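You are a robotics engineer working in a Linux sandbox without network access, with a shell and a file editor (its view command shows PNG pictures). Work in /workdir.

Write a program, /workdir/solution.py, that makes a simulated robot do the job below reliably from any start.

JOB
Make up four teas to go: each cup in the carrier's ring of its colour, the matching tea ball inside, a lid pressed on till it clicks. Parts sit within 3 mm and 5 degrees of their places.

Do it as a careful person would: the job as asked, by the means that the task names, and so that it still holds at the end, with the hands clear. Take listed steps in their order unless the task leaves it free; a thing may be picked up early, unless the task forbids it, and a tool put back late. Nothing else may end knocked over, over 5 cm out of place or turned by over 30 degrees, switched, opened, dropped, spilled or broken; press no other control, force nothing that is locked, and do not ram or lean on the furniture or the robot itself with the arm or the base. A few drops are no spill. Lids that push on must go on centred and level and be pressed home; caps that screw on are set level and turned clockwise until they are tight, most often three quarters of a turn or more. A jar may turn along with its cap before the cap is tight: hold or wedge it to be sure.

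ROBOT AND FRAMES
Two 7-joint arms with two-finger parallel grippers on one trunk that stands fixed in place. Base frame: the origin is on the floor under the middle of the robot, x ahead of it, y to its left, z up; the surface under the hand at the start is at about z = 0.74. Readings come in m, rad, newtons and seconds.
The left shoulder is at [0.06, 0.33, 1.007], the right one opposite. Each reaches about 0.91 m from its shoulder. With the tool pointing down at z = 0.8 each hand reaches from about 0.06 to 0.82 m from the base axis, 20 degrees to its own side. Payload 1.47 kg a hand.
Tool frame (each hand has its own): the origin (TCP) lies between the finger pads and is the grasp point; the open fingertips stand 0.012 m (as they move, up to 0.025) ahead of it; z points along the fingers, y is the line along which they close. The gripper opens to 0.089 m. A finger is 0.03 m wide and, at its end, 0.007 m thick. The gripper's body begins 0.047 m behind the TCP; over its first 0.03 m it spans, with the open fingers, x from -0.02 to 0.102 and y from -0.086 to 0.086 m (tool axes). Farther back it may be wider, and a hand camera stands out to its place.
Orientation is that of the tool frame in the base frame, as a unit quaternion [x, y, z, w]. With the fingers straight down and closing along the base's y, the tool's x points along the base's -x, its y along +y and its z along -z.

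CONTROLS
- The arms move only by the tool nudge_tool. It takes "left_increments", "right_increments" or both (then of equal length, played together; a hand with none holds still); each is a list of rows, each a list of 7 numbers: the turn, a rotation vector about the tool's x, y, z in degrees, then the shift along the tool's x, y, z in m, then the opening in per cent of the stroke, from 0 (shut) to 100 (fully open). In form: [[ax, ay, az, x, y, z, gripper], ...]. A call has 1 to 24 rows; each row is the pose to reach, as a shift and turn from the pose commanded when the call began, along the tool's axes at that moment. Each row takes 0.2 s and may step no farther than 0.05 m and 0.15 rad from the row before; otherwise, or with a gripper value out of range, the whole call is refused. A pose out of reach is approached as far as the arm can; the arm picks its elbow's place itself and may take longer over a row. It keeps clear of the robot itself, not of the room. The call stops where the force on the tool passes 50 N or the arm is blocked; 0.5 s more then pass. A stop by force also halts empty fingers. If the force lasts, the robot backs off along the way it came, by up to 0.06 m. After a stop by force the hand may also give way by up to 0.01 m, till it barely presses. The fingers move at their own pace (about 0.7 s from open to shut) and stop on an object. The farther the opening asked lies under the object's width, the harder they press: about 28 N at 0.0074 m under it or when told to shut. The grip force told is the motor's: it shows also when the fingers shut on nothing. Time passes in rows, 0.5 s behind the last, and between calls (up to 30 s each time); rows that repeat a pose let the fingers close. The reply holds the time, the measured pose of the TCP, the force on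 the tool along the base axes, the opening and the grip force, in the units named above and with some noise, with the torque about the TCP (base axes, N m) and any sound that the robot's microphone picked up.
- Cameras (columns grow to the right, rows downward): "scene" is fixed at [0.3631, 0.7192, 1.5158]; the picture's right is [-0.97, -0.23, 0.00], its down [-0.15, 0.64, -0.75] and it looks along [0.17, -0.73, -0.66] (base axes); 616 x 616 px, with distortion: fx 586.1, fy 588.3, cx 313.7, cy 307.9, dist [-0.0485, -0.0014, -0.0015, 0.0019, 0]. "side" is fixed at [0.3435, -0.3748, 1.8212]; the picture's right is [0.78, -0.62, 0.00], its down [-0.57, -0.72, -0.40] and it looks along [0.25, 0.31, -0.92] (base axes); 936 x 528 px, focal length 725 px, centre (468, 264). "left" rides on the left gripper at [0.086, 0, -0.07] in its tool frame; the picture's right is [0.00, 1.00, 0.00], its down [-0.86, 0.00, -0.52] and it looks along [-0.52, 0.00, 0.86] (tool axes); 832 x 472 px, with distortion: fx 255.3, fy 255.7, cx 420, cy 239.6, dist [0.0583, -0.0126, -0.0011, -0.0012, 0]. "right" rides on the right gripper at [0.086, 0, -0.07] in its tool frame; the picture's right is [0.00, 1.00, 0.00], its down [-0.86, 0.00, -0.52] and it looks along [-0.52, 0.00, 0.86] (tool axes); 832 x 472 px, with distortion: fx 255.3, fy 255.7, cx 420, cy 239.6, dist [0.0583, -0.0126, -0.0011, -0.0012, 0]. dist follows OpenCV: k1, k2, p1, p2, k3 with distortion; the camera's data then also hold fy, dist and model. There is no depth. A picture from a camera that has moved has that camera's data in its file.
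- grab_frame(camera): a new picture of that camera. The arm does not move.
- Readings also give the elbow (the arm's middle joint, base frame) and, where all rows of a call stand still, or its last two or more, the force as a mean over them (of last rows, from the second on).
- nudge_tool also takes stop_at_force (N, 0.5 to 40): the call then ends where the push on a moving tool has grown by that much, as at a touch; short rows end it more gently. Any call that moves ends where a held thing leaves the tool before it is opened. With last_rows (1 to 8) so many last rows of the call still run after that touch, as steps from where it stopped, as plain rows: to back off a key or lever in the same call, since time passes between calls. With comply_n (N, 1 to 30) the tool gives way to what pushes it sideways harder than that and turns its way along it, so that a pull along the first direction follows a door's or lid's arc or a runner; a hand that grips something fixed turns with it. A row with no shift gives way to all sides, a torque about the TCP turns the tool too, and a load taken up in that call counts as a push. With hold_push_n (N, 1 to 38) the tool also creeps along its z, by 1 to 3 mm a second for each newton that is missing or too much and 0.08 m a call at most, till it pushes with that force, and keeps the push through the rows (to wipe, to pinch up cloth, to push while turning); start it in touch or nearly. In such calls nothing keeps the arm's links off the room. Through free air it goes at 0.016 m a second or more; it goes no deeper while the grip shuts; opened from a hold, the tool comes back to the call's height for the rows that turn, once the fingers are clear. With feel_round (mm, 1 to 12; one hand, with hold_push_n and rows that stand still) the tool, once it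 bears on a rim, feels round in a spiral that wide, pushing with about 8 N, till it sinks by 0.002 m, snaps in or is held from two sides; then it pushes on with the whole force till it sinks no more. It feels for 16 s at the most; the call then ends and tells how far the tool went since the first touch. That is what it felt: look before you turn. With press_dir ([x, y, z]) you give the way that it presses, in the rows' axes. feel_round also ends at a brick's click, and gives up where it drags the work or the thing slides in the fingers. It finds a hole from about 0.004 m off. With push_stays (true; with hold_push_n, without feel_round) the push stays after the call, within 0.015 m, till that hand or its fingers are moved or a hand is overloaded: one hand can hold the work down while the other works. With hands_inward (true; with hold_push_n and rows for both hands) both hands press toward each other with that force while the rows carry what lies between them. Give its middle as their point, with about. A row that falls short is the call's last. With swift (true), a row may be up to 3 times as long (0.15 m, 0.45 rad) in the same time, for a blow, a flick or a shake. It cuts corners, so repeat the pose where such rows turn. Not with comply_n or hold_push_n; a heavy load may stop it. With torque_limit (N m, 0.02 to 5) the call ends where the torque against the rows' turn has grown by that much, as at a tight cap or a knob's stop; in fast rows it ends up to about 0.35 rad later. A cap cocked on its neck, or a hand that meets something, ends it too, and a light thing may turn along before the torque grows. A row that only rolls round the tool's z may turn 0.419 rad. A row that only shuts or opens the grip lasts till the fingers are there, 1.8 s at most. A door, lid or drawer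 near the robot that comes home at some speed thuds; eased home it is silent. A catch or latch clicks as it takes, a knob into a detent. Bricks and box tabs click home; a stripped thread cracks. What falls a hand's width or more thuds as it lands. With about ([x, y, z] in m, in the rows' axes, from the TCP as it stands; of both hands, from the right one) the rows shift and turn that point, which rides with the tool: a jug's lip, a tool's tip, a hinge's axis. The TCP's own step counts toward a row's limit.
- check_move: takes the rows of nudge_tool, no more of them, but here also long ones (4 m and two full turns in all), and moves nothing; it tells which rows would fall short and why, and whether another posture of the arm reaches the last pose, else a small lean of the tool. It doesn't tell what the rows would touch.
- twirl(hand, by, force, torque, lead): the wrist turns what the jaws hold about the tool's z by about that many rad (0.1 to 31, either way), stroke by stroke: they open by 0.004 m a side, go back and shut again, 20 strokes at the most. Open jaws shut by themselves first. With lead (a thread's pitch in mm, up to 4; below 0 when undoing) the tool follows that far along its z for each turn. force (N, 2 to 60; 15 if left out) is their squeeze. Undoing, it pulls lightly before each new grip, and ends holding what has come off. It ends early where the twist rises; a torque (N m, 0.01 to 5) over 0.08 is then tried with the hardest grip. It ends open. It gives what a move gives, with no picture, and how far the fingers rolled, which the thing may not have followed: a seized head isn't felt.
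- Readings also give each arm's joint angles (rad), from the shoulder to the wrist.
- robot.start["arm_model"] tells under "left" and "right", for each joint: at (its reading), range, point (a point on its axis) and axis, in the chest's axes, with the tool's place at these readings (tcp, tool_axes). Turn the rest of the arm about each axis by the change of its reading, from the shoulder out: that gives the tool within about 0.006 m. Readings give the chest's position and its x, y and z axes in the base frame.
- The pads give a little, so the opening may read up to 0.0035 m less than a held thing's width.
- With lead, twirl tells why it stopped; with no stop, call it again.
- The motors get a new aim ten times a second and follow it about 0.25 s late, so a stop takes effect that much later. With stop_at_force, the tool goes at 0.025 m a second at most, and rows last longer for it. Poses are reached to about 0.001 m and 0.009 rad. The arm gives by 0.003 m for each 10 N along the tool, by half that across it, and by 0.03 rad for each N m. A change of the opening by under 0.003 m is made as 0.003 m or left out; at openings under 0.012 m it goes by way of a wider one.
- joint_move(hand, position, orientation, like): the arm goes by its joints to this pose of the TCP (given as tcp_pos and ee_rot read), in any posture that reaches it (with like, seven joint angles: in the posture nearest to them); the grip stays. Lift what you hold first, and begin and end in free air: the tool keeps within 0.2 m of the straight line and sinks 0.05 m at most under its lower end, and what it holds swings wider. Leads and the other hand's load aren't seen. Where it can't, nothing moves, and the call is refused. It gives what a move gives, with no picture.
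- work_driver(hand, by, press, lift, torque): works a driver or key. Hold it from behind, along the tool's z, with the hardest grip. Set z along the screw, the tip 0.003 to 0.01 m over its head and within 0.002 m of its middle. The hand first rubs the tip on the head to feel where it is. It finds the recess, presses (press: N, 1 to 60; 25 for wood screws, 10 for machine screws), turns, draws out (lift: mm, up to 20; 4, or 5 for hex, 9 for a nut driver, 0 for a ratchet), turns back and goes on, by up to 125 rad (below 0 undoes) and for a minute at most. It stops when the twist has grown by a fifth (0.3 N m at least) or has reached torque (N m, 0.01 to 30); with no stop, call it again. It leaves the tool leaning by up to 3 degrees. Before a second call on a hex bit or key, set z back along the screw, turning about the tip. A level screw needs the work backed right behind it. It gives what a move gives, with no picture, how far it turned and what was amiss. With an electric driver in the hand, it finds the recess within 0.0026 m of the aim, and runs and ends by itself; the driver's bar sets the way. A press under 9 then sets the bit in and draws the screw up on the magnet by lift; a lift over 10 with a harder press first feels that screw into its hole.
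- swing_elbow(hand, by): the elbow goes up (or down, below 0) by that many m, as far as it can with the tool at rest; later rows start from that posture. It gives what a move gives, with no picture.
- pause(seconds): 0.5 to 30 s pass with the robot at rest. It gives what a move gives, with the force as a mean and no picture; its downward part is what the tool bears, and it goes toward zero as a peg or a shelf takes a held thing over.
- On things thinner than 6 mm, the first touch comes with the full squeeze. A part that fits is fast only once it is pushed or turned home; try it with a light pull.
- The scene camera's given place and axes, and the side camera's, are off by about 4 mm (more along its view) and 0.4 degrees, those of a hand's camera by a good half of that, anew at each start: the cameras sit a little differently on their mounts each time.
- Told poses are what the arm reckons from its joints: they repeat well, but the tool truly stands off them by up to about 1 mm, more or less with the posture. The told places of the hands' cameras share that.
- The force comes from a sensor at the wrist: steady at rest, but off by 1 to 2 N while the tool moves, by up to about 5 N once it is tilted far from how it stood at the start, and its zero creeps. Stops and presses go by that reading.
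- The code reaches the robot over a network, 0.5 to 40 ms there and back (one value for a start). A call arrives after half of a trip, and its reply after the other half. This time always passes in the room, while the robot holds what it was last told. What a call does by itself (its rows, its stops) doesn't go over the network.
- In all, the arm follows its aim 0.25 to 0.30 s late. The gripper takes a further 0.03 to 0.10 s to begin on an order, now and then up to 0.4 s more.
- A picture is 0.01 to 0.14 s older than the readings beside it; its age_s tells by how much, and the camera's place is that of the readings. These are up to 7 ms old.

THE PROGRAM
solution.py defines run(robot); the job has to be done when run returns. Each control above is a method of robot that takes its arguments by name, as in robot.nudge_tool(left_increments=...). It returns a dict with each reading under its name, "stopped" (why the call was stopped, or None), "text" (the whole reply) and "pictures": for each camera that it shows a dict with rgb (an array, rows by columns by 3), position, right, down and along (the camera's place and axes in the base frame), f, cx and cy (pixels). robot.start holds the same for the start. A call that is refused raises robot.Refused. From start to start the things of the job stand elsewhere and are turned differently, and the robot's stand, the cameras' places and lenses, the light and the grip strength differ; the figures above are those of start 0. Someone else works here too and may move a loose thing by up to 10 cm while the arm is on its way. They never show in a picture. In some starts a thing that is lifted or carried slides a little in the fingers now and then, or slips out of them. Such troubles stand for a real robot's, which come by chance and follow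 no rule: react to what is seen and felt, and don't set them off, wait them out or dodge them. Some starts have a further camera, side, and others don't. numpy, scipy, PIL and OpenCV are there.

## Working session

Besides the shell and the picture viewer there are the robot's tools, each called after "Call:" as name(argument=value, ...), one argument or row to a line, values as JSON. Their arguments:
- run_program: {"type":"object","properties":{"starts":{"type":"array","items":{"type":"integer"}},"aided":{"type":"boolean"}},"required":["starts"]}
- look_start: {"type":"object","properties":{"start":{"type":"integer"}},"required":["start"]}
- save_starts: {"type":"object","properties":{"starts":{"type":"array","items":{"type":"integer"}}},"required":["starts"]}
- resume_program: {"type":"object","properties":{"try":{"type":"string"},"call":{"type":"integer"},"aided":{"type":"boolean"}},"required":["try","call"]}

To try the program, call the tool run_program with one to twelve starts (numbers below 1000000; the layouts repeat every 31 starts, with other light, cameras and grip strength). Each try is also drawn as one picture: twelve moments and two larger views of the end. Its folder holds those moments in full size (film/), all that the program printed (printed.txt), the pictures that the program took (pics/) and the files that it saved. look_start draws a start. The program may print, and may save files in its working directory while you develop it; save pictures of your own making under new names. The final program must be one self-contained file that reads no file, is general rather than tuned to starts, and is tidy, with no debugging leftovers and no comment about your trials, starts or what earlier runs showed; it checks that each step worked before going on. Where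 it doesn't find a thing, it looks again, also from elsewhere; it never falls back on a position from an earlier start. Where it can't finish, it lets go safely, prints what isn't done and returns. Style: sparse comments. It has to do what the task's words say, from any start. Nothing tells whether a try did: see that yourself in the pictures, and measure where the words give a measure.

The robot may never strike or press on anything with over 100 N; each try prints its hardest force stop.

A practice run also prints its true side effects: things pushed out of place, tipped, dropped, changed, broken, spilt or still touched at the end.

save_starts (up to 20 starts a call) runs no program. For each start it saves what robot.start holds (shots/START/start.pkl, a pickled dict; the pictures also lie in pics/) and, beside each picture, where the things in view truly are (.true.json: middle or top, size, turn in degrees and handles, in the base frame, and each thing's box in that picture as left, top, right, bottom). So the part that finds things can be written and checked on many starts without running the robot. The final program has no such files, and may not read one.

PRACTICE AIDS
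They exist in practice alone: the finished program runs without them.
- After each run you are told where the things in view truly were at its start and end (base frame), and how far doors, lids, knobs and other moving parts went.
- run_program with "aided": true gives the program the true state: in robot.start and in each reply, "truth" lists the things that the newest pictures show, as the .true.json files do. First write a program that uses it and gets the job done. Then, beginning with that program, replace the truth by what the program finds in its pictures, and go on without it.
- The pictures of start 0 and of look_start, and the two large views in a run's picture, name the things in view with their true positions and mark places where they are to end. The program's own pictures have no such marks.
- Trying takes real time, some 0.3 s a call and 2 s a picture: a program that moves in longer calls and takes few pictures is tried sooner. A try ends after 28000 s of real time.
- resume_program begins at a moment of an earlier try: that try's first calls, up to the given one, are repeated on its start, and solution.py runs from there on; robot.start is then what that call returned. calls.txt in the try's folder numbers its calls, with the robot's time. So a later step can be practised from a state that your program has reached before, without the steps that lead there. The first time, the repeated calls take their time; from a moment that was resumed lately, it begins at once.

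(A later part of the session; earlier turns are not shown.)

```bash
cd /workdir && cat src/30_view.py src/35_world.py
```

```text
CHROMA = {WOOD: (0, 0), WHITE: (-0.21, 0.19), RED: (0.62, 0.15), GREEN: (-0.6, -0.17),
          BLUE: (-0.55, 0.6), YELLOW: (0.03, -0.62)}
GLARE_MARGIN = 0.02
CELL = 0.003
GRID = np.stack(np.meshgrid(np.arange(0.2, 1.2, CELL), np.arange(-0.8, 0.85, CELL), [0.0], indexing="ij"), -1)[:, :, 0]
Outline = namedtuple("Outline", "body points corners normals top")
Fit = namedtuple("Fit", "motion seen match doubt")


def hues_of(image):
    logs = np.log(cv2.GaussianBlur(image, (0, 0), 0.8) + 4)
    return logs[..., [0, 2]] - logs[..., [1]]


def colour_labels(image, wood):
    """A label for each pixel, by its hue relative to that of the table's wood."""
    smooth, chroma = cv2.GaussianBlur(image, (0, 0), 0.8), hues_of(image)
    value, bleached = smooth.max(-1), smooth[..., 1:].min(-1) > 238
    samples = chroma[::4, ::4][((value > 45) & ~bleached)[::4, ::4]]
    for spread in (0.12, 0.1):
        near = samples[np.linalg.norm(samples - wood, axis=1) < spread]
        if len(near) > 500:
            wood = np.median(near, axis=0)
    hues = (np.array([CHROMA[label] for label in range(DARK)]) + wood).astype(np.float32)
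    scores = 2 * chroma @ hues.T - (hues ** 2).sum(1)
    scores[..., WHITE] -= GLARE_MARGIN
    labels = scores.argmax(-1).astype(np.uint8)
    labels[bleached] = WHITE
    labels[value < np.where(labels <= WHITE, 36, 16)] = DARK
    return labels


class View:
    """A picture from a hand's camera."""

    def __init__(self, picture, arm, other):
        self.image = np.asarray(picture["rgb"], np.float32)
        self.size = np.array(self.image.shape[1::-1])
        self.arm, self.tool = arm, arm.R
        left, _, right = np.linalg.svd(np.array([picture[name] for name in ("right", "down", "along")], float))
        self.told = np.array(picture["position"], float), left @ right
        self.focal = np.array([picture["f"], picture.get("fy", picture["f"])], float)
        self.centre = np.array([picture["cx"], picture["cy"]], float)
        self.distortion = np.array(picture.get("dist", np.zeros(5)), float)
        self.field = 1.25 * ((self.size / 2 / self.focal) ** 2).sum()
        self.mounted(arm.mount)
        self.found = set()
        self.robot = self.outlines(arm.hand_bodies()[:7] + other.hand_bodies() + other.link_bodies())
        if arm.wood is None:
            arm.wood = self.table_hue()
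        self.labels = colour_labels(self.image, arm.wood)

    def table_hue(self):
        points = GRID[(np.abs(GRID[..., 0] - 0.62) < 0.25) & (np.abs(GRID[..., 1]) < 0.55)]
        pixels = self.project(points + TABLE * UP)
        column, row = pixels[self.inside(pixels)].astype(int).T
        return np.median(hues_of(self.image)[row, column][~self.covered(self.robot)[row, column]], axis=0)

    def mounted(self, mount):
        self.slack = 0.0005 if mount.any() else 0.005
        self.origin = self.told[0] + self.tool @ mount[:3]
        self.axes = self.told[1] @ rotation(self.tool @ mount[3:]).T

    def project(self, points):
        """Pixels of points; NaN for those far outside the picture."""
        own = (points - self.origin) @ self.axes.T
        depth = np.maximum(own[..., 2], 1e-6)
        x, y = own[..., 0] / depth, own[..., 1] / depth
        r = x * x + y * y
        r = np.where(r < self.field, r, np.nan)
        k1, k2, p1, p2, k3 = self.distortion
        gain = 1 + r * (k1 + r * (k2 + r * k3))
        return np.stack([x * gain + 2 * p1 * x * y + p2 * (r + 2 * x * x),
                         y * gain + 2 * p2 * x * y + p1 * (r + 2 * y * y)], -1) * self.focal + self.centre

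    def on_plane(self, pixel, z):
        flat = cv2.undistortPoints(((np.asarray(pixel, float) - self.centre) / self.focal).reshape(1, 1, 2),
                                   np.eye(3), self.distortion)
        ray = np.append(flat, 1.0) @ self.axes
        return self.origin + ray * (z - self.origin[2]) / min(ray[2], -0.01)

    def inside(self, pixels, margin=0):
        return ((pixels >= margin) & (pixels <= self.size - 1 - margin)).all(-1)

    def labels_at(self, pixels):
        inside = self.inside(pixels)
        column, row = np.moveaxis(np.where(inside[..., None], pixels + 0.5, 0).astype(int), -1, 0)
        return np.where(inside, self.labels[row, column], DARK)

    def steepness(self, point):
        return np.arctan2(apart(point, self.origin), self.origin[2] - point[2])

    def outlines(self, bodies):
        found = []
        for body in bodies:
            pixels = self.project(body.points)
            valid = np.flatnonzero(np.isfinite(pixels[:, 0]))
            if len(valid) > 3 and self.inside(pixels[valid], -40).any():
                hull = valid[cv2.convexHull(pixels[valid].astype(np.float32), returnPoints=False)[:, 0]]
                sides = np.roll(pixels[hull], -1, 0) - pixels[hull]
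                normals = sides[:, ::-1] * [1, -1] / (np.linalg.norm(sides, axis=1, keepdims=True) + 1e-9)
                found.append(Outline(body, body.points[hull], pixels[hull], normals, body.points[:, 2].max()))
        return found

    @staticmethod
    def depth_in(outline, pixels):
        """How many pixels deep these lie within an outline."""
        return ((outline.normals * outline.corners).sum(1) - pixels @ outline.normals.T).min(-1)

    def hidden(self, points, label, blockers):
        """Which points lie behind something else, or in front of something of their own colour."""
        pixels = self.project(points)
        hidden, alike = ~self.inside(pixels, 4), np.zeros(len(points), bool)
        if not hidden.all():
            low, high = pixels[~hidden].min(0) - 4, pixels[~hidden].max(0) + 4
            for blocker in sorted(blockers, key=lambda outline: outline.top):
                if (blocker.corners.max(0) > low).all() and (blocker.corners.min(0) < high).all():
                    depth = self.depth_in(blocker, pixels)
                    hidden |= (depth > -2.5) & (blocker.top > points[:, 2] + 0.002)
                    alike = alike | (depth > -2.5) if blocker.body.label == label else alike & (depth < 2.5)
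        return hidden | alike

    def contour(self, outline, blockers, window=None):
        """Evenly spaced points of an outline that are open to view, their normals, and their share of it."""
        lengths = np.linalg.norm(np.roll(outline.corners, -1, 0) - outline.corners, axis=1)
        ends = np.cumsum(lengths)
        marks = np.linspace(0, ends[-1], int(np.clip(ends[-1] / 2.5, 16, 120)), endpoint=False)
        side = np.searchsorted(ends, marks, side="right")
        share = ((ends[side] - marks) / lengths[side])[:, None]
        points = share * outline.points[side] + (1 - share) * np.roll(outline.points, -1, 0)[side]
        open_ = ~self.hidden(points, outline.body.label, blockers)
        if window:
            open_ &= self.depth_in(window, self.project(points)) > 2.5
        return points[open_], outline.normals[side][open_], open_.mean()

    def edge_gaps(self, points, normals, label, reach):
        """How many pixels farther out the true edge of a patch of this colour lies; NaN where there is none."""
        pixels = self.project(points)
        steps = np.arange(-reach - 3, reach + 3) + 0.5
        runs = np.cumsum(self.labels_at(pixels[:, None] + steps[:, None] * normals[:, None]) == label, axis=1)
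        runs = np.pad(runs, ((0, 0), (1, 0)))
        drop = 2 * runs[:, 3:-3] - runs[:, :-6] - runs[:, 6:]
        offsets = np.arange(-reach, reach + 1)
        best = (drop - 0.9 * np.abs(offsets) / (reach + 1)).argmax(1)
        fine = offsets[best][:, None] + np.arange(-2.5, 2.6, 0.5)
        probes = (pixels[:, None] + fine[..., None] * normals[:, None]).astype(np.float32)
        colours = cv2.remap(self.image, probes[..., 0], probes[..., 1], cv2.INTER_LINEAR)
        slope = np.linalg.norm(colours[:, 2:] - colours[:, :-2], axis=-1)
        weight = np.maximum(slope - 0.6 * slope.max(1, keepdims=True), 0) + 1e-6
        gaps = (weight * fine[:, 1:-1]).sum(1) / weight.sum(1)
        return np.where(drop[np.arange(len(best)), best] >= 2, gaps, np.nan)

    def trace(self, bodies, blockers, reach, window=None):
        outlines = self.outlines(bodies)
        points, normals, gaps, seen = [np.zeros((0, 3))], [np.zeros((0, 2))], [np.zeros(0)], 0.0
        for outline in outlines:
            others = blockers + [other for other in outlines if other is not outline]
            some, outward, share = self.contour(outline, others, window)
            if len(some):
                points.append(some)
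                normals.append(outward)
                gaps.append(self.edge_gaps(some, outward, outline.body.label, reach))
                seen = max(seen, share)
        return np.vstack(points), np.vstack(normals), np.concatenate(gaps), seen

    def fit(self, bodies, pivot, freedoms, blockers, reaches=(9, 5, 2), window=None):
        """Moves bodies onto their edges in the picture. `freedoms` are twists, each as large as is likely."""
        freedoms = np.vstack([freedoms, np.r_[self.slack * unit(pivot - self.origin), 0, 0, 0]])
        amounts, prior = np.zeros(len(freedoms)), np.eye(len(freedoms))
        for reach in reaches:
            motion = Motion(pivot, amounts @ freedoms)
            moved = [body._replace(points=motion.apply(body.points)) for body in bodies]
            points, normals, gaps, seen = self.trace(moved, blockers, reach, window)
            found = np.isfinite(gaps)
            if found.sum() < 8:
                return Fit(Motion(pivot, np.zeros(6)), seen if len(gaps) >= 14 else 0.0, 0.0, 1.0)
            points, normals, wanted = points[found], normals[found], gaps[found]
            flows = freedoms[:, None, :3] + np.cross(freedoms[:, None, 3:], points - pivot)
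            slopes = (((self.project(points + 0.01 * flows) - self.project(points)) * normals).sum(-1) / 0.01).T
            step, errors = 0, wanted
            for scale in np.geomspace(reach, max(0.6, reach / 4), 5):
                weights = 0.5 / (1 + (errors / scale) ** 2)
                normal = slopes.T * weights @ slopes + prior
                step = np.linalg.solve(normal, slopes.T @ (weights * wanted) - amounts)
                errors = wanted - slopes @ step
            amounts = amounts + step
        spread = freedoms[:-1, :3].T @ np.linalg.inv(normal)[:-1, :-1] @ freedoms[:-1, :3]
        near = np.clip(0.0009 * self.focal[0] / np.linalg.norm(pivot - self.origin), 0.9, 2.0)
        return Fit(Motion(pivot, amounts[:-1] @ freedoms[:-1]), seen, (np.abs(errors) < near).sum() / len(gaps),
                   float(np.sqrt(np.linalg.eigvalsh(spread)[-1])))

    def covered(self, outlines, margin=3):
        mask = np.zeros(self.image.shape[:2], np.uint8)
        for outline in outlines:
            cv2.fillConvexPoly(mask, outline.corners.round().astype(np.int32), 1)
        return cv2.dilate(mask, np.ones((2 * margin + 1,) * 2, np.uint8)) > 0

    def plan_view(self, z):
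        """The labels laid out on the grid at this height; dark where the robot is in the way."""
        labels = np.where(self.covered(self.robot), DARK, self.labels).astype(np.uint8)
        pixels = np.nan_to_num(self.project(GRID + z * UP), nan=-9).astype(np.float32)
        return cv2.remap(labels, pixels[..., 0], pixels[..., 1], cv2.INTER_NEAREST, borderValue=DARK)

    def showing(self, body, blockers, window=None):
        """How often each label occurs on the part of a body that is open to view."""
        counts = np.zeros(DARK + 1, int)
        for outline in self.outlines([body]):
            middle = outline.points.mean(0)
            points = np.vstack([middle + share * (outline.points - middle) for share in (0.4, 0.6, 0.8)])
            pixels = self.project(points)
            open_ = self.inside(pixels) if window is None else self.depth_in(window, pixels) > 1
            for blocker in blockers:
                open_ &= (self.depth_in(blocker, pixels) < -1) | (blocker.top < points[:, 2])
            counts += np.bincount(self.labels_at(pixels[open_]), minlength=DARK + 1)
        return counts

    def patches(self, label, covered):
        """The middles of the patches of one colour that nothing known accounts for, with their radii."""
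        mask = ((self.labels == label) & ~covered).astype(np.uint8)
        mask = cv2.morphologyEx(cv2.morphologyEx(mask, cv2.MORPH_CLOSE, np.ones((3, 3))), cv2.MORPH_OPEN, np.ones((3, 3)))
        depth = cv2.distanceTransform(np.pad(mask, 1), cv2.DIST_L2, 5)[1:-1, 1:-1]
        peaks = (depth >= 3) & (depth >= cv2.dilate(depth, np.ones((15, 15))) - 0.7)
        return [(middle, depth[round(middle[1]), round(middle[0])])
                for middle in cv2.connectedComponentsWithStats(peaks.astype(np.uint8))[3][1:]]


STEEPEST = deg(64)
SLIDE = np.eye(6)[:2] * 0.01
SLIDE_AND_TURN = np.eye(6)[[0, 1, 5]] * [[0.01], [0.01], [0.2]]
ANY_WAY = np.diag([0.01] * 3 + [0.03] * 3)
RESTING_LEANS = {"cup": (0, 30, 60, 83, 180), "ball": (0, 43, 78, 102), "lid": (0, 18, 35)}


def disc(outer, inner=0.0):
    reach = int(outer / CELL) + 1
    radius = CELL * np.hypot(*np.mgrid[-reach:reach + 1, -reach:reach + 1])
    kernel = ((radius <= outer) & (radius >= inner)).astype(np.float32)
    return kernel / kernel.sum()


def peak_of(scores):
    index = np.unravel_index(scores.argmax(), scores.shape)
    return scores[index], GRID[index][0], GRID[index][1]


class World:
    """What is known of the things on the table."""

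    def __init__(self):
        self.things, self.carrier, self.card, self.views = [], None, None, 0
        self.bare, self.card_edge, self.looks = np.zeros((3, *GRID.shape[:2]), np.float32)

    def obstacles(self):
        return self.things + [fixture for fixture in (self.carrier, self.card) if fixture]

    def seated(self, kind, seat):
        return next((thing for thing in self.things if thing.kind == kind and thing.seat == seat), None)

    def riders(self, thing):
        """The parts that move when this one is slid."""
        return [other for other in self.things if other is thing or (thing.seat and other.seat == thing.seat and thing.kind != "ball")]

    def loose(self, kind, seat):
        return [thing for thing in self.things if thing.kind == kind and thing.colour in (seat, WHITE) and not thing.seat]

    def count(self, kind):
        colours = [thing.colour for thing in self.things if thing.kind == kind]
        return len(colours if kind == "lid" else set(colours))

    def unexplored(self, point):
        """How much of the work area round a point no camera has seen."""
        near = np.linalg.norm(GRID[..., :2] - point[:2], axis=-1) < 0.16
        if self.carrier:
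            near &= np.linalg.norm(GRID - self.carrier.origin, axis=-1) < 0.55
        return (near & (self.looks < 1)).sum() + 0.3 * (near & (self.looks < 2)).sum()

    def place_of(self, thing, seat, spot=None):
        """Where the foot of a part is to go: into its seat, or else to the spot."""
        if not seat:
            return spot
        cup = thing.kind != "cup" and self.seated("cup", seat)
< truncated lines 284-314 >
...behind = np.roll(self.bare, -round(0.075 / CELL), 0) > 0.9
        evidence, best = np.clip(self.card_edge, -0.6, 1) - open_behind, (0.45,)
        reach = int(CARD_HALF / CELL)
        for yaw in deg(np.arange(-30, 30.1, 1.5)):
            line = np.zeros((2 * reach + 1,) * 2, np.float32)
            end = np.round(reach * np.array([np.cos(yaw), -np.sin(yaw)])).astype(int)
            cv2.line(line, (reach - end).tolist(), (reach + end).tolist(), 1.0)
            best = max(best, (*peak_of(cv2.filter2D(evidence, -1, line / line.sum())), yaw))
        self.card = Card(*best[1:]) if len(best) > 1 else None
        if self.card:
            self.things = [thing for thing in self.things if self.card.distance(thing.middle[None])[0] > 0.005]

    def find_carrier(self, view):
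        """Searches the whole picture for the square of four rings."""
        labels = view.plan_view(CARRIER_TOP)
        rings = {colour: cv2.filter2D((labels == colour).astype(np.float32), -1, disc(RING_OUTER, RING_INNER))
                 for colour in COLOURS}
        layouts = [self.carrier.corners] if self.carrier else [
            dict(zip(COLOURS, corners)) for corners in itertools.permutations(itertools.product((1, -1), repeat=2))]
        best, guess = 0.9 if self.carrier else 2.2, None
        for corners, turn in itertools.product(layouts, deg(np.arange(-45, 45, 6))):
            model = Carrier(0, 0, turn + (self.carrier.yaw if self.carrier else 0), corners)
            score, x, y = peak_of(sum(np.roll(rings[colour], -np.round(model.ring(colour)[:2] / CELL).astype(int), (0, 1))
                                      for colour in COLOURS))
            if score > best:
                best, guess = score, Carrier(x, y, model.yaw, corners)
        return guess

    def track_carrier(self, view):
        load = [thing for thing in self.things if thing.seat]
        blockers = self.blockers(view, self.carrier, *load)

        def fitted(carrier, jump):
            cargo = view.outlines([body._replace(points=jump.apply(body.points))
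                                   for thing in load if thing.kind != "ball" for body in thing.bodies()])
            return view.fit(carrier.rings(), carrier.to_world(CARRIER_TOP * UP), SLIDE_AND_TURN,
                            blockers + cargo, (14, 8, 4, 2))

        def accept(*motions):
            for motion, body in itertools.product(motions, (self.carrier, *load)):
                body.shift(motion)
            view.found.add(self.carrier)

        if self.carrier:
            if view.steepness(self.carrier.to_world(CARRIER_TOP * UP)) > STEEPEST - deg(10):
                return
            fit = fitted(self.carrier, Motion(self.carrier.origin, np.zeros(6)))
            if fit.match > 0.55 and fit.doubt < 0.0004:
                accept(fit.motion)
            if fit.match > 0.55 or fit.seen < 0.5:
                return
        guess = self.find_carrier(view)
        if guess:
            old = self.carrier or guess
            jump = Motion(old.origin, np.r_[guess.origin - old.origin, 0, 0, guess.yaw - old.yaw])
            fit = fitted(guess, jump)
            if fit.match > 0.6 and fit.doubt < 0.0006:
                self.carrier = old
                accept(jump, fit.motion)

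    def calibrate(self, arm, views):
        """Finds how the hand's camera sits on its mount from views of the rings at several yaws."""
        rows, wanted = [np.eye(9)[:6] / np.repeat([0.004, 0.005], 3)[:, None]], [np.zeros(6)]
        pivot = self.carrier.to_world(CARRIER_TOP * UP)
        for view in views:
            view.mounted(np.zeros(6))
            view.slack = 0.0
            fit = view.fit(self.carrier.rings(), pivot, ANY_WAY, self.blockers(view, self.carrier), (14, 8, 4, 2, 2))
            if fit.match > 0.7 and fit.doubt < 0.0006:
                lever = np.cross(view.tool.T, pivot - view.origin).T
                block = np.block([[-view.tool, -lever], [np.zeros((3, 3)), -view.tool]])
                weights = 1 / np.repeat([0.0004, 0.003], 3)
                rows.append(weights[:, None] * np.hstack([block, np.eye(6)[:, [0, 1, 5]]]))
                wanted.append(weights * fit.motion.twist)
        solution, misfit = np.linalg.lstsq(np.vstack(rows), np.concatenate(wanted), rcond=None)[:2]
        if len(rows) < 4 or misfit.sum() > 60:
            return False
        arm.mount = solution[:6]
        return True

    def opening_of(self, view, ball):
        """For a ball within a cup: that cup, and the outline of the mouth through which it is seen."""
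        for cup in self.things:
            if cup.kind == "cup" and cup.upright and apart(cup.foot, ball.foot) < 0.02 and ball.foot[2] < cup.at(0.04)[2]:
                mouth = view.outlines([Body(cup, WHITE, circle(cup.at(HEIGHT["cup"]), cup.axis, 0.028, 32))])
                return cup, mouth[0] if mouth else None
        return None, None

    def locate(self, view, thing, *but, reaches=(9, 5, 2), freedoms=None):
        """Fits a resting part to the picture; also tells how much of it shows in its own colour."""
        cup, mouth = self.opening_of(view, thing) if thing.kind == "ball" else (None, None)
        if cup and not mouth:
            return Fit(Motion(thing.foot, np.zeros(6)), 0.0, 0.0, 1.0), 0.5
        blockers = self.blockers(view, thing, *but, *((cup, self.carrier) if cup else ()))
        if freedoms is None:
            freedoms = SLIDE if thing.upright else SLIDE_AND_TURN
        bodies = thing.bodies()
        fit = view.fit(bodies[1:] if thing.kind == "cup" and thing.seat else bodies, thing.middle, freedoms,
                       blockers, reaches, mouth)
        bodies = [body._replace(points=fit.motion.apply(body.points)) for body in bodies]
        counts = [view.showing(body, blockers + view.outlines([other for other in bodies if other is not body]), mouth)
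                  for body in bodies]
        own = sum(count[body.label] for count, body in zip(counts, bodies))
        return fit, (own + 3) / (sum(counts)[:DARK].sum() + 6)

    def track(self, view, thing):
        """Follows a part; returns False if it ought to show in this picture and does not."""
        steepness = view.steepness(thing.middle)
        if steepness > (deg(20) if thing.seat else STEEPEST) or (thing.seat and view.arm.held and thing.kind == "lid"):
            return True
        fit, filled = self.locate(view, thing)
        if fit.seen < 0.3:
            return True
        if fit.match < 0.5 or filled < 0.6:
            thing.misses += fit.seen > 0.6 and steepness < deg(45)
            if thing.misses > 2 or (filled < 0.25 and (thing.misses > 1 or not thing.seat)):
                self.things.remove(thing)
            return False
        doubt = fit.doubt + view.slack * np.tan(steepness)
        if doubt < max(1.2 * thing.doubt, 0.0008) or np.linalg.norm(fit.motion.twist[:2]) > 0.002 + 3 * doubt:
            for body in self.riders(thing) if thing.kind == "lid" else [thing]:
                body.shift(fit.motion)
            thing.doubt = doubt
            view.found.add(thing)
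        thing.misses, thing.last_seen = 0, self.views
        return True

    def guesses(self, view, label, pixel):
        """The parts that a patch of colour could belong to."""
        def standing(kind, colour, height):
            return Thing(kind, colour, view.on_plane(pixel, TABLE + height) - height * UP)

        if label != WHITE:
            return [standing("ball", label, 0.011)]
        cup = standing("cup", WHITE, 0.07)
        wall, rim = cup.bodies()
        counts = view.showing(wall, view.robot + view.outlines([rim]))
        cup.colour = max(COLOURS, key=lambda colour: counts[colour])
        return [standing("lid", WHITE, 0.011)] + ([cup] if counts[cup.colour] > max(5, 0.4 * counts.sum()) else [])

    def discover(self, view, strays):
        """Looks for parts in what the known things leave unexplained; `strays` were not where they had been."""
        for label in (WHITE, *COLOURS):
            blockers = self.blockers(view, *strays)
            for pixel, radius in view.patches(label, view.covered([b for b in blockers if b.body.label != WOOD])):
                point = view.on_plane(pixel, TABLE + 0.01)
                size = radius * np.linalg.norm(point - view.origin) / view.focal[0]
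                if view.steepness(point) > STEEPEST or not (0.012 if label == WHITE else 0.005) < size < 0.08:
                    continue
                best, found = 0.7, None
                for guess in self.guesses(view, label, pixel):
                    fit, filled = self.locate(view, guess, *strays, reaches=(12, 8, 4, 2))
                    if fit.seen > 0.55 and filled > 0.75 and fit.match > best:
                        guess.shift(fit.motion)
                        best, found = fit.match, guess
                if found:
                    self.admit(view, found, strays)

    def admit(self, view, found, strays):
        if any(body.distance(found.middle[None])[0] < 0.6 * RADIUS[found.kind]
               for body in self.obstacles() if body not in strays):
            return
        same = [thing for thing in strays if (thing.kind, thing.colour) == (found.kind, found.colour)
                and apart(thing.foot, found.foot) < 0.15]
        if same:
            thing = min(same, key=lambda thing: apart(thing.foot, found.foot))
            strays.remove(thing)
            thing.foot, thing.axis, thing.seat, thing.doubt = found.foot, found.axis, None, 1.0
            found = thing
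        if found not in self.things:
            self.things.append(found)
        self.track(view, found)

    def agreement(self, guess, views, scales):
        """Fits a part that may lie any way to the pictures, ever less freely; tells how well it then agrees."""
        tip = 0.03 if guess.kind == "ball" else 0.15
        freedoms = np.diag([0.01, 0.01, 0.006, tip, tip, 0.2])
        for scale in scales:
            score, weight = 0.0, 0.0
            for view in views:
                fit, filled = self.locate(view, guess, freedoms=scale * freedoms,
                                          reaches=(14, 8, 4, 2) if scale == 1 else (4, 2))
                guess.shift(fit.motion)
                score, weight = score + fit.seen * fit.match * filled, weight + fit.seen
        return score / max(weight, 0.4 * len(views))

    def postures(self, view, thing):
        """The ways in which a fallen part could lie, on the table or on the carrier, the likeliest first."""
        known = [outline for outline in self.blockers(view, self.carrier)
                 if thing.kind == "cup" or getattr(outline.body.owner, "kind", None) != "cup"]
        axes = [np.cos(deg(lean)) * UP + np.sin(deg(lean)) * heading(azimuth) for lean in RESTING_LEANS[thing.kind]
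                for azimuth in deg(np.arange(0, 360, 30) if lean % 180 else [0])]
        scored = []
        for label in {body.label for body in thing.bodies()}:
            for pixel, radius in view.patches(label, view.covered(known)):
                point = view.on_plane(pixel, TABLE + 0.02)
                size = radius * np.linalg.norm(point - view.origin) / view.focal[0]
                if view.steepness(point) > deg(55) or not 0.45 < size / RADIUS[thing.kind] < 1.9:
                    continue
                for axis, support in itertools.product(axes, (TABLE, CARRIER_TOP, CARRIER_FLOOR + HEIGHT["cup"])):
                    guess = Thing(thing.kind, thing.colour, -axis * HEIGHT[thing.kind] / 2, axis)
                    middle = view.on_plane(pixel, support - guess.outline()[:, 2].min())
                    if support == TABLE or self.carrier.distance((middle * [1, 1, 0])[None])[0] < 0.01:
                        guess.foot += middle
                        scored.append((self.agreement(guess, [view], [1]), guess))
        return [guess for score, guess in sorted(scored, key=lambda pair: -pair[0]) if score > 0.5]

    def reinstate(self, thing, guesses, views):
        """Takes a fallen part back among the known things if one of the guesses holds in all the pictures."""
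        scores = [self.agreement(guess, views, (1, 0.3, 0.05)) for guess in guesses]
        best = guesses[np.argmax(scores)]
        if max(scores) < 0.55:
            return False
        thing.foot, thing.axis, thing.seat, thing.doubt, thing.upset = best.foot, best.axis, None, 1.0, False
        if best.upright:
            thing.foot, thing.axis = best.middle - UP * HEIGHT[thing.kind] / 2, UP
            if thing.kind != "lid" and np.linalg.norm(thing.foot - self.place_of(thing, thing.colour)) < 0.014:
                thing.seat, thing.foot[2] = thing.colour, self.place_of(thing, thing.colour)[2]
            elif thing.foot[2] < TABLE + 0.006:
                thing.foot[2] = TABLE
        self.things.append(thing)
        return True

    def gauge(self, view):
        """Measures how the held part sits in the fingers, which squeeze a cup or lid oval."""
        arm = view.arm
        thing, now, closing = arm.held.thing, arm.carried(), arm.R[:, 1]
        thing.foot, thing.axis = now.foot, now.axis
        if arm.held.grasp.style == "across":
            return
        squash = max(0.0, 1 - (arm.width + 0.0011) / SOFT_WIDTH.get(thing.kind, 0.001))
        freedoms = np.zeros((5, 6))
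        freedoms[:3, :3] = [[0.0015], [0.0005], [0.0015]] * arm.R.T
        freedoms[3:, 3:] = deg(1.2 if thing.kind == "lid" else 2) * circle(np.zeros(3), thing.axis, 1.0, 4)[:2]
        blockers = self.blockers(view, thing, self.carrier)

        def fitted(guess):
            bodies = [body._replace(points=body.points - squash * np.outer((body.points - guess.foot) @ closing, closing))
                      for body in guess.bodies()]
            fit = view.fit(bodies, guess.at(0.85 * HEIGHT[guess.kind]), freedoms, blockers, (10, 6, 3, 2))
            guess.shift(fit.motion)
            return fit.match, guess

        match, best = fitted(now)
        if match < 0.7 and thing.kind == "cup":
            # A tapered cup may ride up between the fingers.
            others = [fitted(fitted(thing.placed(thing.at(rise)))[1]) for rise in np.arange(-0.004, 0.05, 0.004)]
            match, best = max((match, best), *others, key=lambda pair: pair[0])
        if match > 0.5:
            thing.foot, thing.axis = best.foot, best.axis
            arm.held = hold_of(thing, arm.pose, arm.held.grasp)
            view.found.add(thing)

    def observe(self, view):
        self.views += 1
        held = view.arm.held and view.arm.held.thing
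        if held:
            self.gauge(view)
        self.track_carrier(view)
        shut = [thing.seat for thing in self.things if thing.kind == "lid" and thing.seat]
        open_ = [thing for thing in self.things if thing is not held and (thing.kind == "lid" or thing.seat not in shut)]
        strays = [thing for thing in open_ if not self.track(view, thing)]
        self.discover(view, strays)
```

```bash
cd /workdir && cat src/40_plan.py
```

```text
# A grasp puts the point at `height` on the part's axis at `point` of the tool frame; `tilt` is the tool's at set-down.
Jaws = namedtuple("Jaws", "width opening shut release")
Grasp = namedtuple("Grasp", "style jaws tilt height point cost")
Plan = namedtuple("Plan", "cost arm grasp pick spot")
JAWS = {"cup": Jaws(0.056, 0.08, 0.051, 0.076), "base": Jaws(0.048, 0.072, 0.042, 0.068),
        "ball": Jaws(0.025, 0.044, 0.0, 0.04), "knob": Jaws(0.008, 0.024, 0.0, 0.0112),
        "lid": Jaws(0.047, 0.066, 0.039, 0.062), "shut": Jaws(0.0, 0.0, 0.0, 0.0)}
HALF_WAY = {"cup": 83, "ball": 43}
TILT_RANGE = deg([-30, 58])


def headroom(tilt):
    """How far above a cup's floor a ball has to be for leaning fingers to open without wedging in the rim."""
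    return max(0.0, 0.047 * (abs(tilt) - deg(8.5)))


def grasps(thing):
    """The ways to take an upright part from above."""
    jaws = JAWS[thing.kind]
    tip = fingertip(jaws.width)
    if thing.kind == "cup":
        for tilt, depth in itertools.product(deg([0, 8, 15, 22, 30, 37, 44, 50, 58]), (0.019, 0.009)):
            yield Grasp("rim", jaws, tilt, 0.0695, (0, 0, tip - depth), tilt + 0.6 * (depth < 0.01))
    elif thing.kind == "lid":
        for tilt in deg([0, 5, 10, 14, 18, 25, 32, 40, 48, 56]):
            aside = -0.009 * min(1, tilt / deg(25))
            yield Grasp("boss", jaws, tilt, 0.011 + (0.0155 + aside) * np.sin(tilt), (aside, 0, tip), 2 * tilt)
    else:
        knob = JAWS["knob"]
        for tilt in deg([0, 4, 8, 10, 11, 12, 13, 14, 16, 18, 20, 23, 26]):
            yield Grasp("knob", knob, tilt, 0.0236 + min(0.0014, headroom(tilt)), (-0.021 * tilt, 0, fingertip(knob.width)),
                        6 * tilt + 3 * (headroom(tilt) > 0.002))
        for tilt in deg([0, 15, 25, 32, 39, 45, 51, 58]):
            yield Grasp("body", jaws, tilt, 0.0105, (-0.009 * min(1, tilt / deg(30)), 0, tip - 0.005), 0.5 + tilt)


def grasps_across(thing, yaw, tilt):
    """The grasps of a toppled part that stand it up, or turn it half way, or else leave it as it lies."""
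    x, _, z = thing.axis @ Pose((0, 0, 0), yaw, tilt).R
    needed, jaws = np.arctan2(x, -z), JAWS[thing.kind]
    options = [(14 + abs(tilt), tilt)]
    for rest in deg([0, HALF_WAY.get(thing.kind, 0)]):
        wanted = needed - np.sign(needed) * rest
        final = np.clip(wanted, *TILT_RANGE)
        if abs(wanted - final) < deg(16) and thing.axis[2] < np.cos(1.4 * rest):
            options.append((4 * rest + 5 * abs(wanted - final) + (4 if thing.kind == "lid" else 0.3) * abs(final), final))
    cost, final = min(options)
    if thing.kind == "cup":
        holds = [(jaws, 0.0695, 0.014)] * int(abs(needed) < deg(115)) + [(JAWS["base"], 0.014, 0.012)] * int(abs(needed) > deg(75))
    else:
        holds = [(jaws, 0.0105, 0.004) if thing.kind == "ball" else (jaws, 0.011 + 0.0155 * abs(np.sin(needed)), 0.0)]
    return [Grasp("across", jaws, final, height, (0, 0, fingertip(jaws.width) - depth), cost) for jaws, height, depth in holds]


def grasps_aside():
    """Grasps with the fingers' edge, which get a ball out of a tight place however it lies."""
    jaws = JAWS["ball"]._replace(opening=0.038)
    for tilt, aside in itertools.product(deg([0, 12, 24]), (-0.009, 0.009)):
        yield Grasp("across", jaws, tilt, 0.0105, (aside, 0, fingertip(jaws.width) - 0.003), 15 + tilt)


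def pose_for(point_in_world, point_in_tool, *angles):
    pose = Pose((0, 0, 0), *angles)
    return pose.moved(point_in_world - pose.R @ np.asarray(point_in_tool))


def lowest_of_hand(pose, width):
    return pose.to_world(hand_points(width))[:, 2].min()


def lift_of(thing, seat):
    """How far above its place a part has to be before it can come in from the side."""
    if seat is None:
        return 0.03
    return {"cup": 0.044, "ball": 0.079, "lid": 0.022}[thing.kind]


class Planner:
    def __init__(self, world, arms):
        self.world, self.arms = world, arms

    def clearance(self, arm, pose, opening, ignore=(), hold=None):
        points = pose.to_world(hand_points(round(opening, 3)))
        wrist = arm.wrist(pose)
        forearm = np.array([wrist, wrist + 0.1 * unit(arm.shoulder + 0.3 * UP - wrist)])
        aside = points - PARKED * [1, -arm.sign, 1]
        gap = min(0.05, points[:, 2].min() - TABLE + 0.02, wrist[2] - 0.055 - TABLE,
                  corner_distance(np.hypot(*aside.T[:2]) - 0.11, -aside[:, 2] - 0.015).min())
        if hold:
            load = held_at(hold, pose).outline()
            points, ignore, gap = np.vstack([points, load]), (*ignore, hold.thing), min(gap, load[:, 2].min() - TABLE)
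        low = points[points[:, 2] < TABLE + 0.15]
        for body in self.world.obstacles():
            near = points if isinstance(body, Card) else low
            if body in ignore or not len(near) or (isinstance(body, Thing) and apart(body.foot, pose.p) > 0.4):
                continue
            gap = min(gap, body.distance(near).min(), body.distance(forearm).min() - 0.055)
        return gap

    def best_yaw(self, arm, point, in_tool, tilt, lift, opening, ignore, yaws=None, after=None):
        """The cheapest pose that has the tool's point at this point, and that can be left upward."""
        middle = arm.outward(point)
        if yaws is None:
            yaws = middle + deg(np.arange(-120, 121, 15) if tilt < deg(12) else np.arange(-84, 85, 6))
        options = []
        for yaw in yaws:
            pose = pose_for(point, in_tool, yaw, tilt)
            stretch = max(arm.stretch(pose), arm.stretch(pose.moved(lift * UP)))
            if stretch <= MAX_STRETCH:
                options.append((0.12 * (yaw - middle) ** 2 + 15 * max(0, stretch - EASY_STRETCH)
                                + (0.1 * abs(yaw - after.yaw) if after else 0), pose))
        best = (np.inf, None)
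        for cost, pose in sorted(options, key=lambda option: option[0]):
            if cost >= best[0]:
                break
            cost += 12 * max(arm.strain(step) for step in (after or pose).steps_to(pose, 0.06, 0.35))
            if cost >= best[0]:
                continue
            gap = min(self.clearance(arm, pose.moved(up * UP), opening, ignore) for up in (0, 0.025))
            cost += 100 * max(0, 0.018 - gap)
            if gap > 0.002 and cost < best[0]:
                best = (cost, pose)
        return best

    def setting(self, arm, hold, foot, seat, after):
        """The cheapest pose that sets the held thing down with its foot at this place."""
        ignore = [hold.thing] + [thing for thing in self.world.things if seat and thing.seat == seat]
        lift = lift_of(hold.thing, seat)
        if seat and hold.thing.kind == "ball":
            # A ball need not hover straight above the cup's wide mouth.
            ignore, lift = ignore + [self.world.carrier], 0.02
        return self.best_yaw(arm, foot, hold.foot, hold.lean[0], lift, hold.grasp.jaws.width + 0.014, ignore, after=after)

    def pickings(self, thing):
        """The ways to take a part, the cheapest first."""
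        plans = []
        for arm in self.arms:
            if thing.upright:
                options = [(grasp, grasp.tilt, None) for grasp in grasps(thing)]
            else:
                middle, azimuth = arm.outward(thing.foot), np.arctan2(thing.axis[1], thing.axis[0])
                yaws = [yaw for yaw in azimuth + np.pi * np.arange(-1, 4) if abs(yaw - middle) < deg(130)]
                options = [(grasp, tilt, [yaw]) for yaw in yaws for tilt in np.linspace(*TILT_RANGE, 12)
                           for grasp in grasps_across(thing, yaw, tilt)]
            if thing.kind == "ball":
                options += [(grasp, grasp.tilt, None) for grasp in grasps_aside()]
            for grasp, tilt, yaws in options:
                cost, pick = self.best_yaw(arm, thing.at(grasp.height), grasp.point, tilt, 0.04,
                                           grasp.jaws.opening, [thing], yaws)
                if pick and lowest_of_hand(pick, grasp.jaws.width) > TABLE + 0.001:
                    cost += grasp.cost + 0.5 * apart(thing.foot, arm.shoulder) + thing.failures[arm, grasp]
                    plans.append(Plan(cost, arm, grasp, pick, None))
        return sorted(plans, key=lambda plan: plan.cost)

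    def direct(self, thing, seat):
        """The best way to take a part and put it into its seat in one go."""
        best = None
        for plan in self.pickings(thing):
            if best and plan.cost >= best.cost:
                break
            if plan.grasp.style in ("body", "across") or plan.grasp.tilt > deg(31 if thing.kind == "cup" else 27):
                continue
            hold = hold_of(thing, plan.pick, plan.grasp)
            cost = plan.cost + self.setting(plan.arm, hold, self.world.place_of(thing, seat), seat, plan.pick)[0]
            if cost < (best.cost if best else np.inf):
                best = plan._replace(cost=cost)
        return best

    def staged(self, thing, seat):
        """A way to bring a part to a free spot of the table from which it can go straight to its seat."""
        goal = self.world.place_of(thing, seat)
        spots = sorted(self.world.free_spots(thing), key=lambda spot: apart(spot, thing.foot) + 0.3 * apart(spot, goal))
        plans = self.pickings(thing)[:3]
        best = None
        for rank, spot in enumerate(spots):
            if min(apart(spot, arm.shoulder) for arm in self.arms) > 0.69:
                continue
            if best and rank > best[1] + 12:
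                break
            for plan in plans:
                hold = hold_of(thing, plan.pick, plan.grasp)
                cost = plan.cost + self.setting(plan.arm, hold, spot, None, plan.pick)[0]
                if np.isfinite(cost):
                    with self.world.supposing(gone=thing):
                        then = self.direct(thing.placed(spot, UP), seat)
                    cost += (then.cost if then else np.inf) + 3 * apart(spot, thing.foot)
                    if cost < (best[0].cost if best else np.inf):
                        best = (plan._replace(cost=cost, spot=spot), best[1] if best else rank)
                    break
        return best and best[0]

    def righting(self, thing):
        """A way to take a toppled part to a roomy spot of the table."""
        options = []
        for plan in self.pickings(thing)[:6]:
            hold, pose = hold_of(thing, plan.pick, plan.grasp), Pose((0, 0, 0), 0.0, plan.grasp.tilt)
            load = held_at(hold, pose)
            rise = load.foot[2] - min(load.outline()[:, 2].min(), lowest_of_hand(pose, plan.grasp.jaws.width))
            for spot in self.world.free_spots(thing, 0.09)[::2] + rise * UP:
                reach = apart(spot, plan.arm.shoulder)
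                if reach < 0.69 and spot[1] * plan.arm.sign > -0.1:
                    cost = plan.cost + self.setting(plan.arm, hold, spot, None, plan.pick)[0]
                    options.append(plan._replace(cost=cost + apart(spot, thing.foot) + 3 * abs(reach - 0.5), spot=spot))
        return min((plan for plan in options if np.isfinite(plan.cost)), key=lambda plan: plan.cost, default=None)

    def plan(self, thing, seat):
        if not thing.upright:
            return self.righting(thing)
        direct = self.direct(thing, seat)
        if direct and (direct.cost < 3.0 or thing.moves > 2):
            return direct
        staged = self.staged(thing, seat)
        return staged if not direct or (staged and staged.cost + 0.5 < direct.cost) else direct

    def shoving(self, thing):
        """A push with shut fingers that gets a part out of a tight place, to the plan's spot."""
        outline = thing.outline()
        low, high = outline[:, 2].min(), outline[:, 2].max()
        others = [body for body in self.world.obstacles() if body is not thing]
        arm = min(self.arms, key=lambda arm: apart(thing.foot, arm.shoulder))
        plans = []
        for angle, length in itertools.product(deg(np.arange(0, 360, 20)), (0.04, 0.09)):
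            way = heading(angle)
            room = [min(0.08, *(body.distance(outline + share * length * way).min() for body in others))
                    for share in np.linspace(0, 1, 5)]
            if min(room) < room[0] - 0.002 or room[-1] < room[0] + 0.008:
                continue
            behind = ((thing.middle - outline) @ way).max()
            for share, gap, tilt in itertools.product((0.35, 0.7), (0.013, 0.024), deg([0, 15, 30, 45])):
                grasp = Grasp("shove", JAWS["shut"], tilt, low + share * (high - low), (0, 0, fingertip(0.0)), tilt + share)
                start = (thing.middle - (behind + gap) * way) * [1, 1, 0] + grasp.height * UP
                cost, pick = self.best_yaw(arm, start, grasp.point, tilt, 0.04, 0.0, ())
                if pick and lowest_of_hand(pick, 0.0) > TABLE + 0.001:
                    shift = (length + gap - 0.01) * way
                    if arm.stretch(pick.moved(shift)) < MAX_STRETCH and all(
                            self.clearance(arm, pose, 0.0, [thing]) > 0.002 for pose in pick.steps_to(pick.moved(shift), 0.02, 1)):
                        plans.append(Plan(cost + grasp.cost + 15 * length - 80 * room[-1], arm, grasp, pick, thing.foot + shift))
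                        break
        return min(plans, key=lambda plan: plan.cost, default=None)

    def shut_in(self):
        """The balls and lids that could not be reached once the cups stand in the carrier."""
        carrier = self.world.carrier
        cups = [Thing("cup", seat, carrier.ring(seat, CARRIER_FLOOR)) for seat in COLOURS]
        with self.world.supposing(added=cups):
            return [thing for thing in self.world.things if thing.kind != "cup" and not thing.seat
                    and thing.foot[0] > carrier.origin[0] + CARRIER_HALF and not self.pickings(thing)]

    def nudging(self, thing, target, arms):
        """The best way to take hold of a part where it is seated."""
        ignore = [other for other in self.world.things if other.seat == thing.seat] + [self.world.carrier]
        plans = []
        for arm, grasp in itertools.product(arms, grasps(thing)):
            options = [(grasp, thing.at(grasp.height), None, 0.0)]
            if thing.kind == "ball":
                # The fingers have to stay near the middle of the cup.
                options, offset = [], (thing.foot - target) * [1, 1, 0]
                for yaw in arm.outward(target) + deg(np.arange(-90, 91, 15)) if grasp.style == "knob" else ():
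                    closing = heading(yaw + np.pi / 2)
                    aside = offset @ closing
                    jaws = grasp.jaws._replace(opening=0.0116 + 2 * abs(aside))
                    point = thing.at(grasp.height) - (offset + aside * closing) / 2
                    options.append((grasp._replace(jaws=jaws), point, [yaw], 400 * abs(aside)))
            for grasp, point, yaws, extra in options:
                cost, pick = self.best_yaw(arm, point, grasp.point, grasp.tilt, 0.04, grasp.jaws.opening, ignore, yaws)
                if pick:
                    plans.append(Plan(cost + extra + grasp.cost + 0.5 * apart(point, arm.shoulder), arm, grasp, pick, None))
        if not plans:
            raise Trouble(f"no way to take hold of the {thing}")
        return min(plans, key=lambda plan: plan.cost)

    def route(self, arm, goal):
        """Waypoints to the goal: up, across and down, as low as is clear."""
        start, hold = arm.pose, arm.held
        opening = arm.width if hold else arm.opening
        wanted = 0.014 if hold else 0.025
        wanted = min(wanted, self.clearance(arm, goal, opening, hold=hold) - 0.003)
        floor = max(start.p[2], goal.p[2]) if hold else max(min(start.p[2], goal.p[2]), TABLE + 0.135)
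        best = (-np.inf, None)
        for back, up in sorted(itertools.product((0, 0.06, 0.14), np.arange(0, 0.17, 0.02)), key=sum):
            ends = [end.at_height(max(floor + up, end.p[2])) for end in (start, goal)]
            across = [end.moved(back * heading(arm.outward(end.p))) for end in ends] if back else []
            way = [arm.within_reach(pose) for pose in (ends[0], *across, ends[1])]
            gap = np.inf
            for pose in (step for a, b in zip(way, way[1:]) for step in a.steps_to(b, 0.02, 0.2)):
                gap = min(gap, self.clearance(arm, arm.within_reach(pose), opening, hold=hold))
                if gap <= best[0]:
                    break
            if gap > best[0]:
                best = (gap, way)
            if gap >= wanted:
                break
        if best[0] < 0.0:
            raise Trouble("no clear way for the arm")
        stops = [start] + best[1] + [goal]
        return [b for a, b in zip(stops, stops[1:])
                if b is goal or np.linalg.norm(b.p - a.p) + np.abs(b.angles - a.angles).sum() > 0.002]
```

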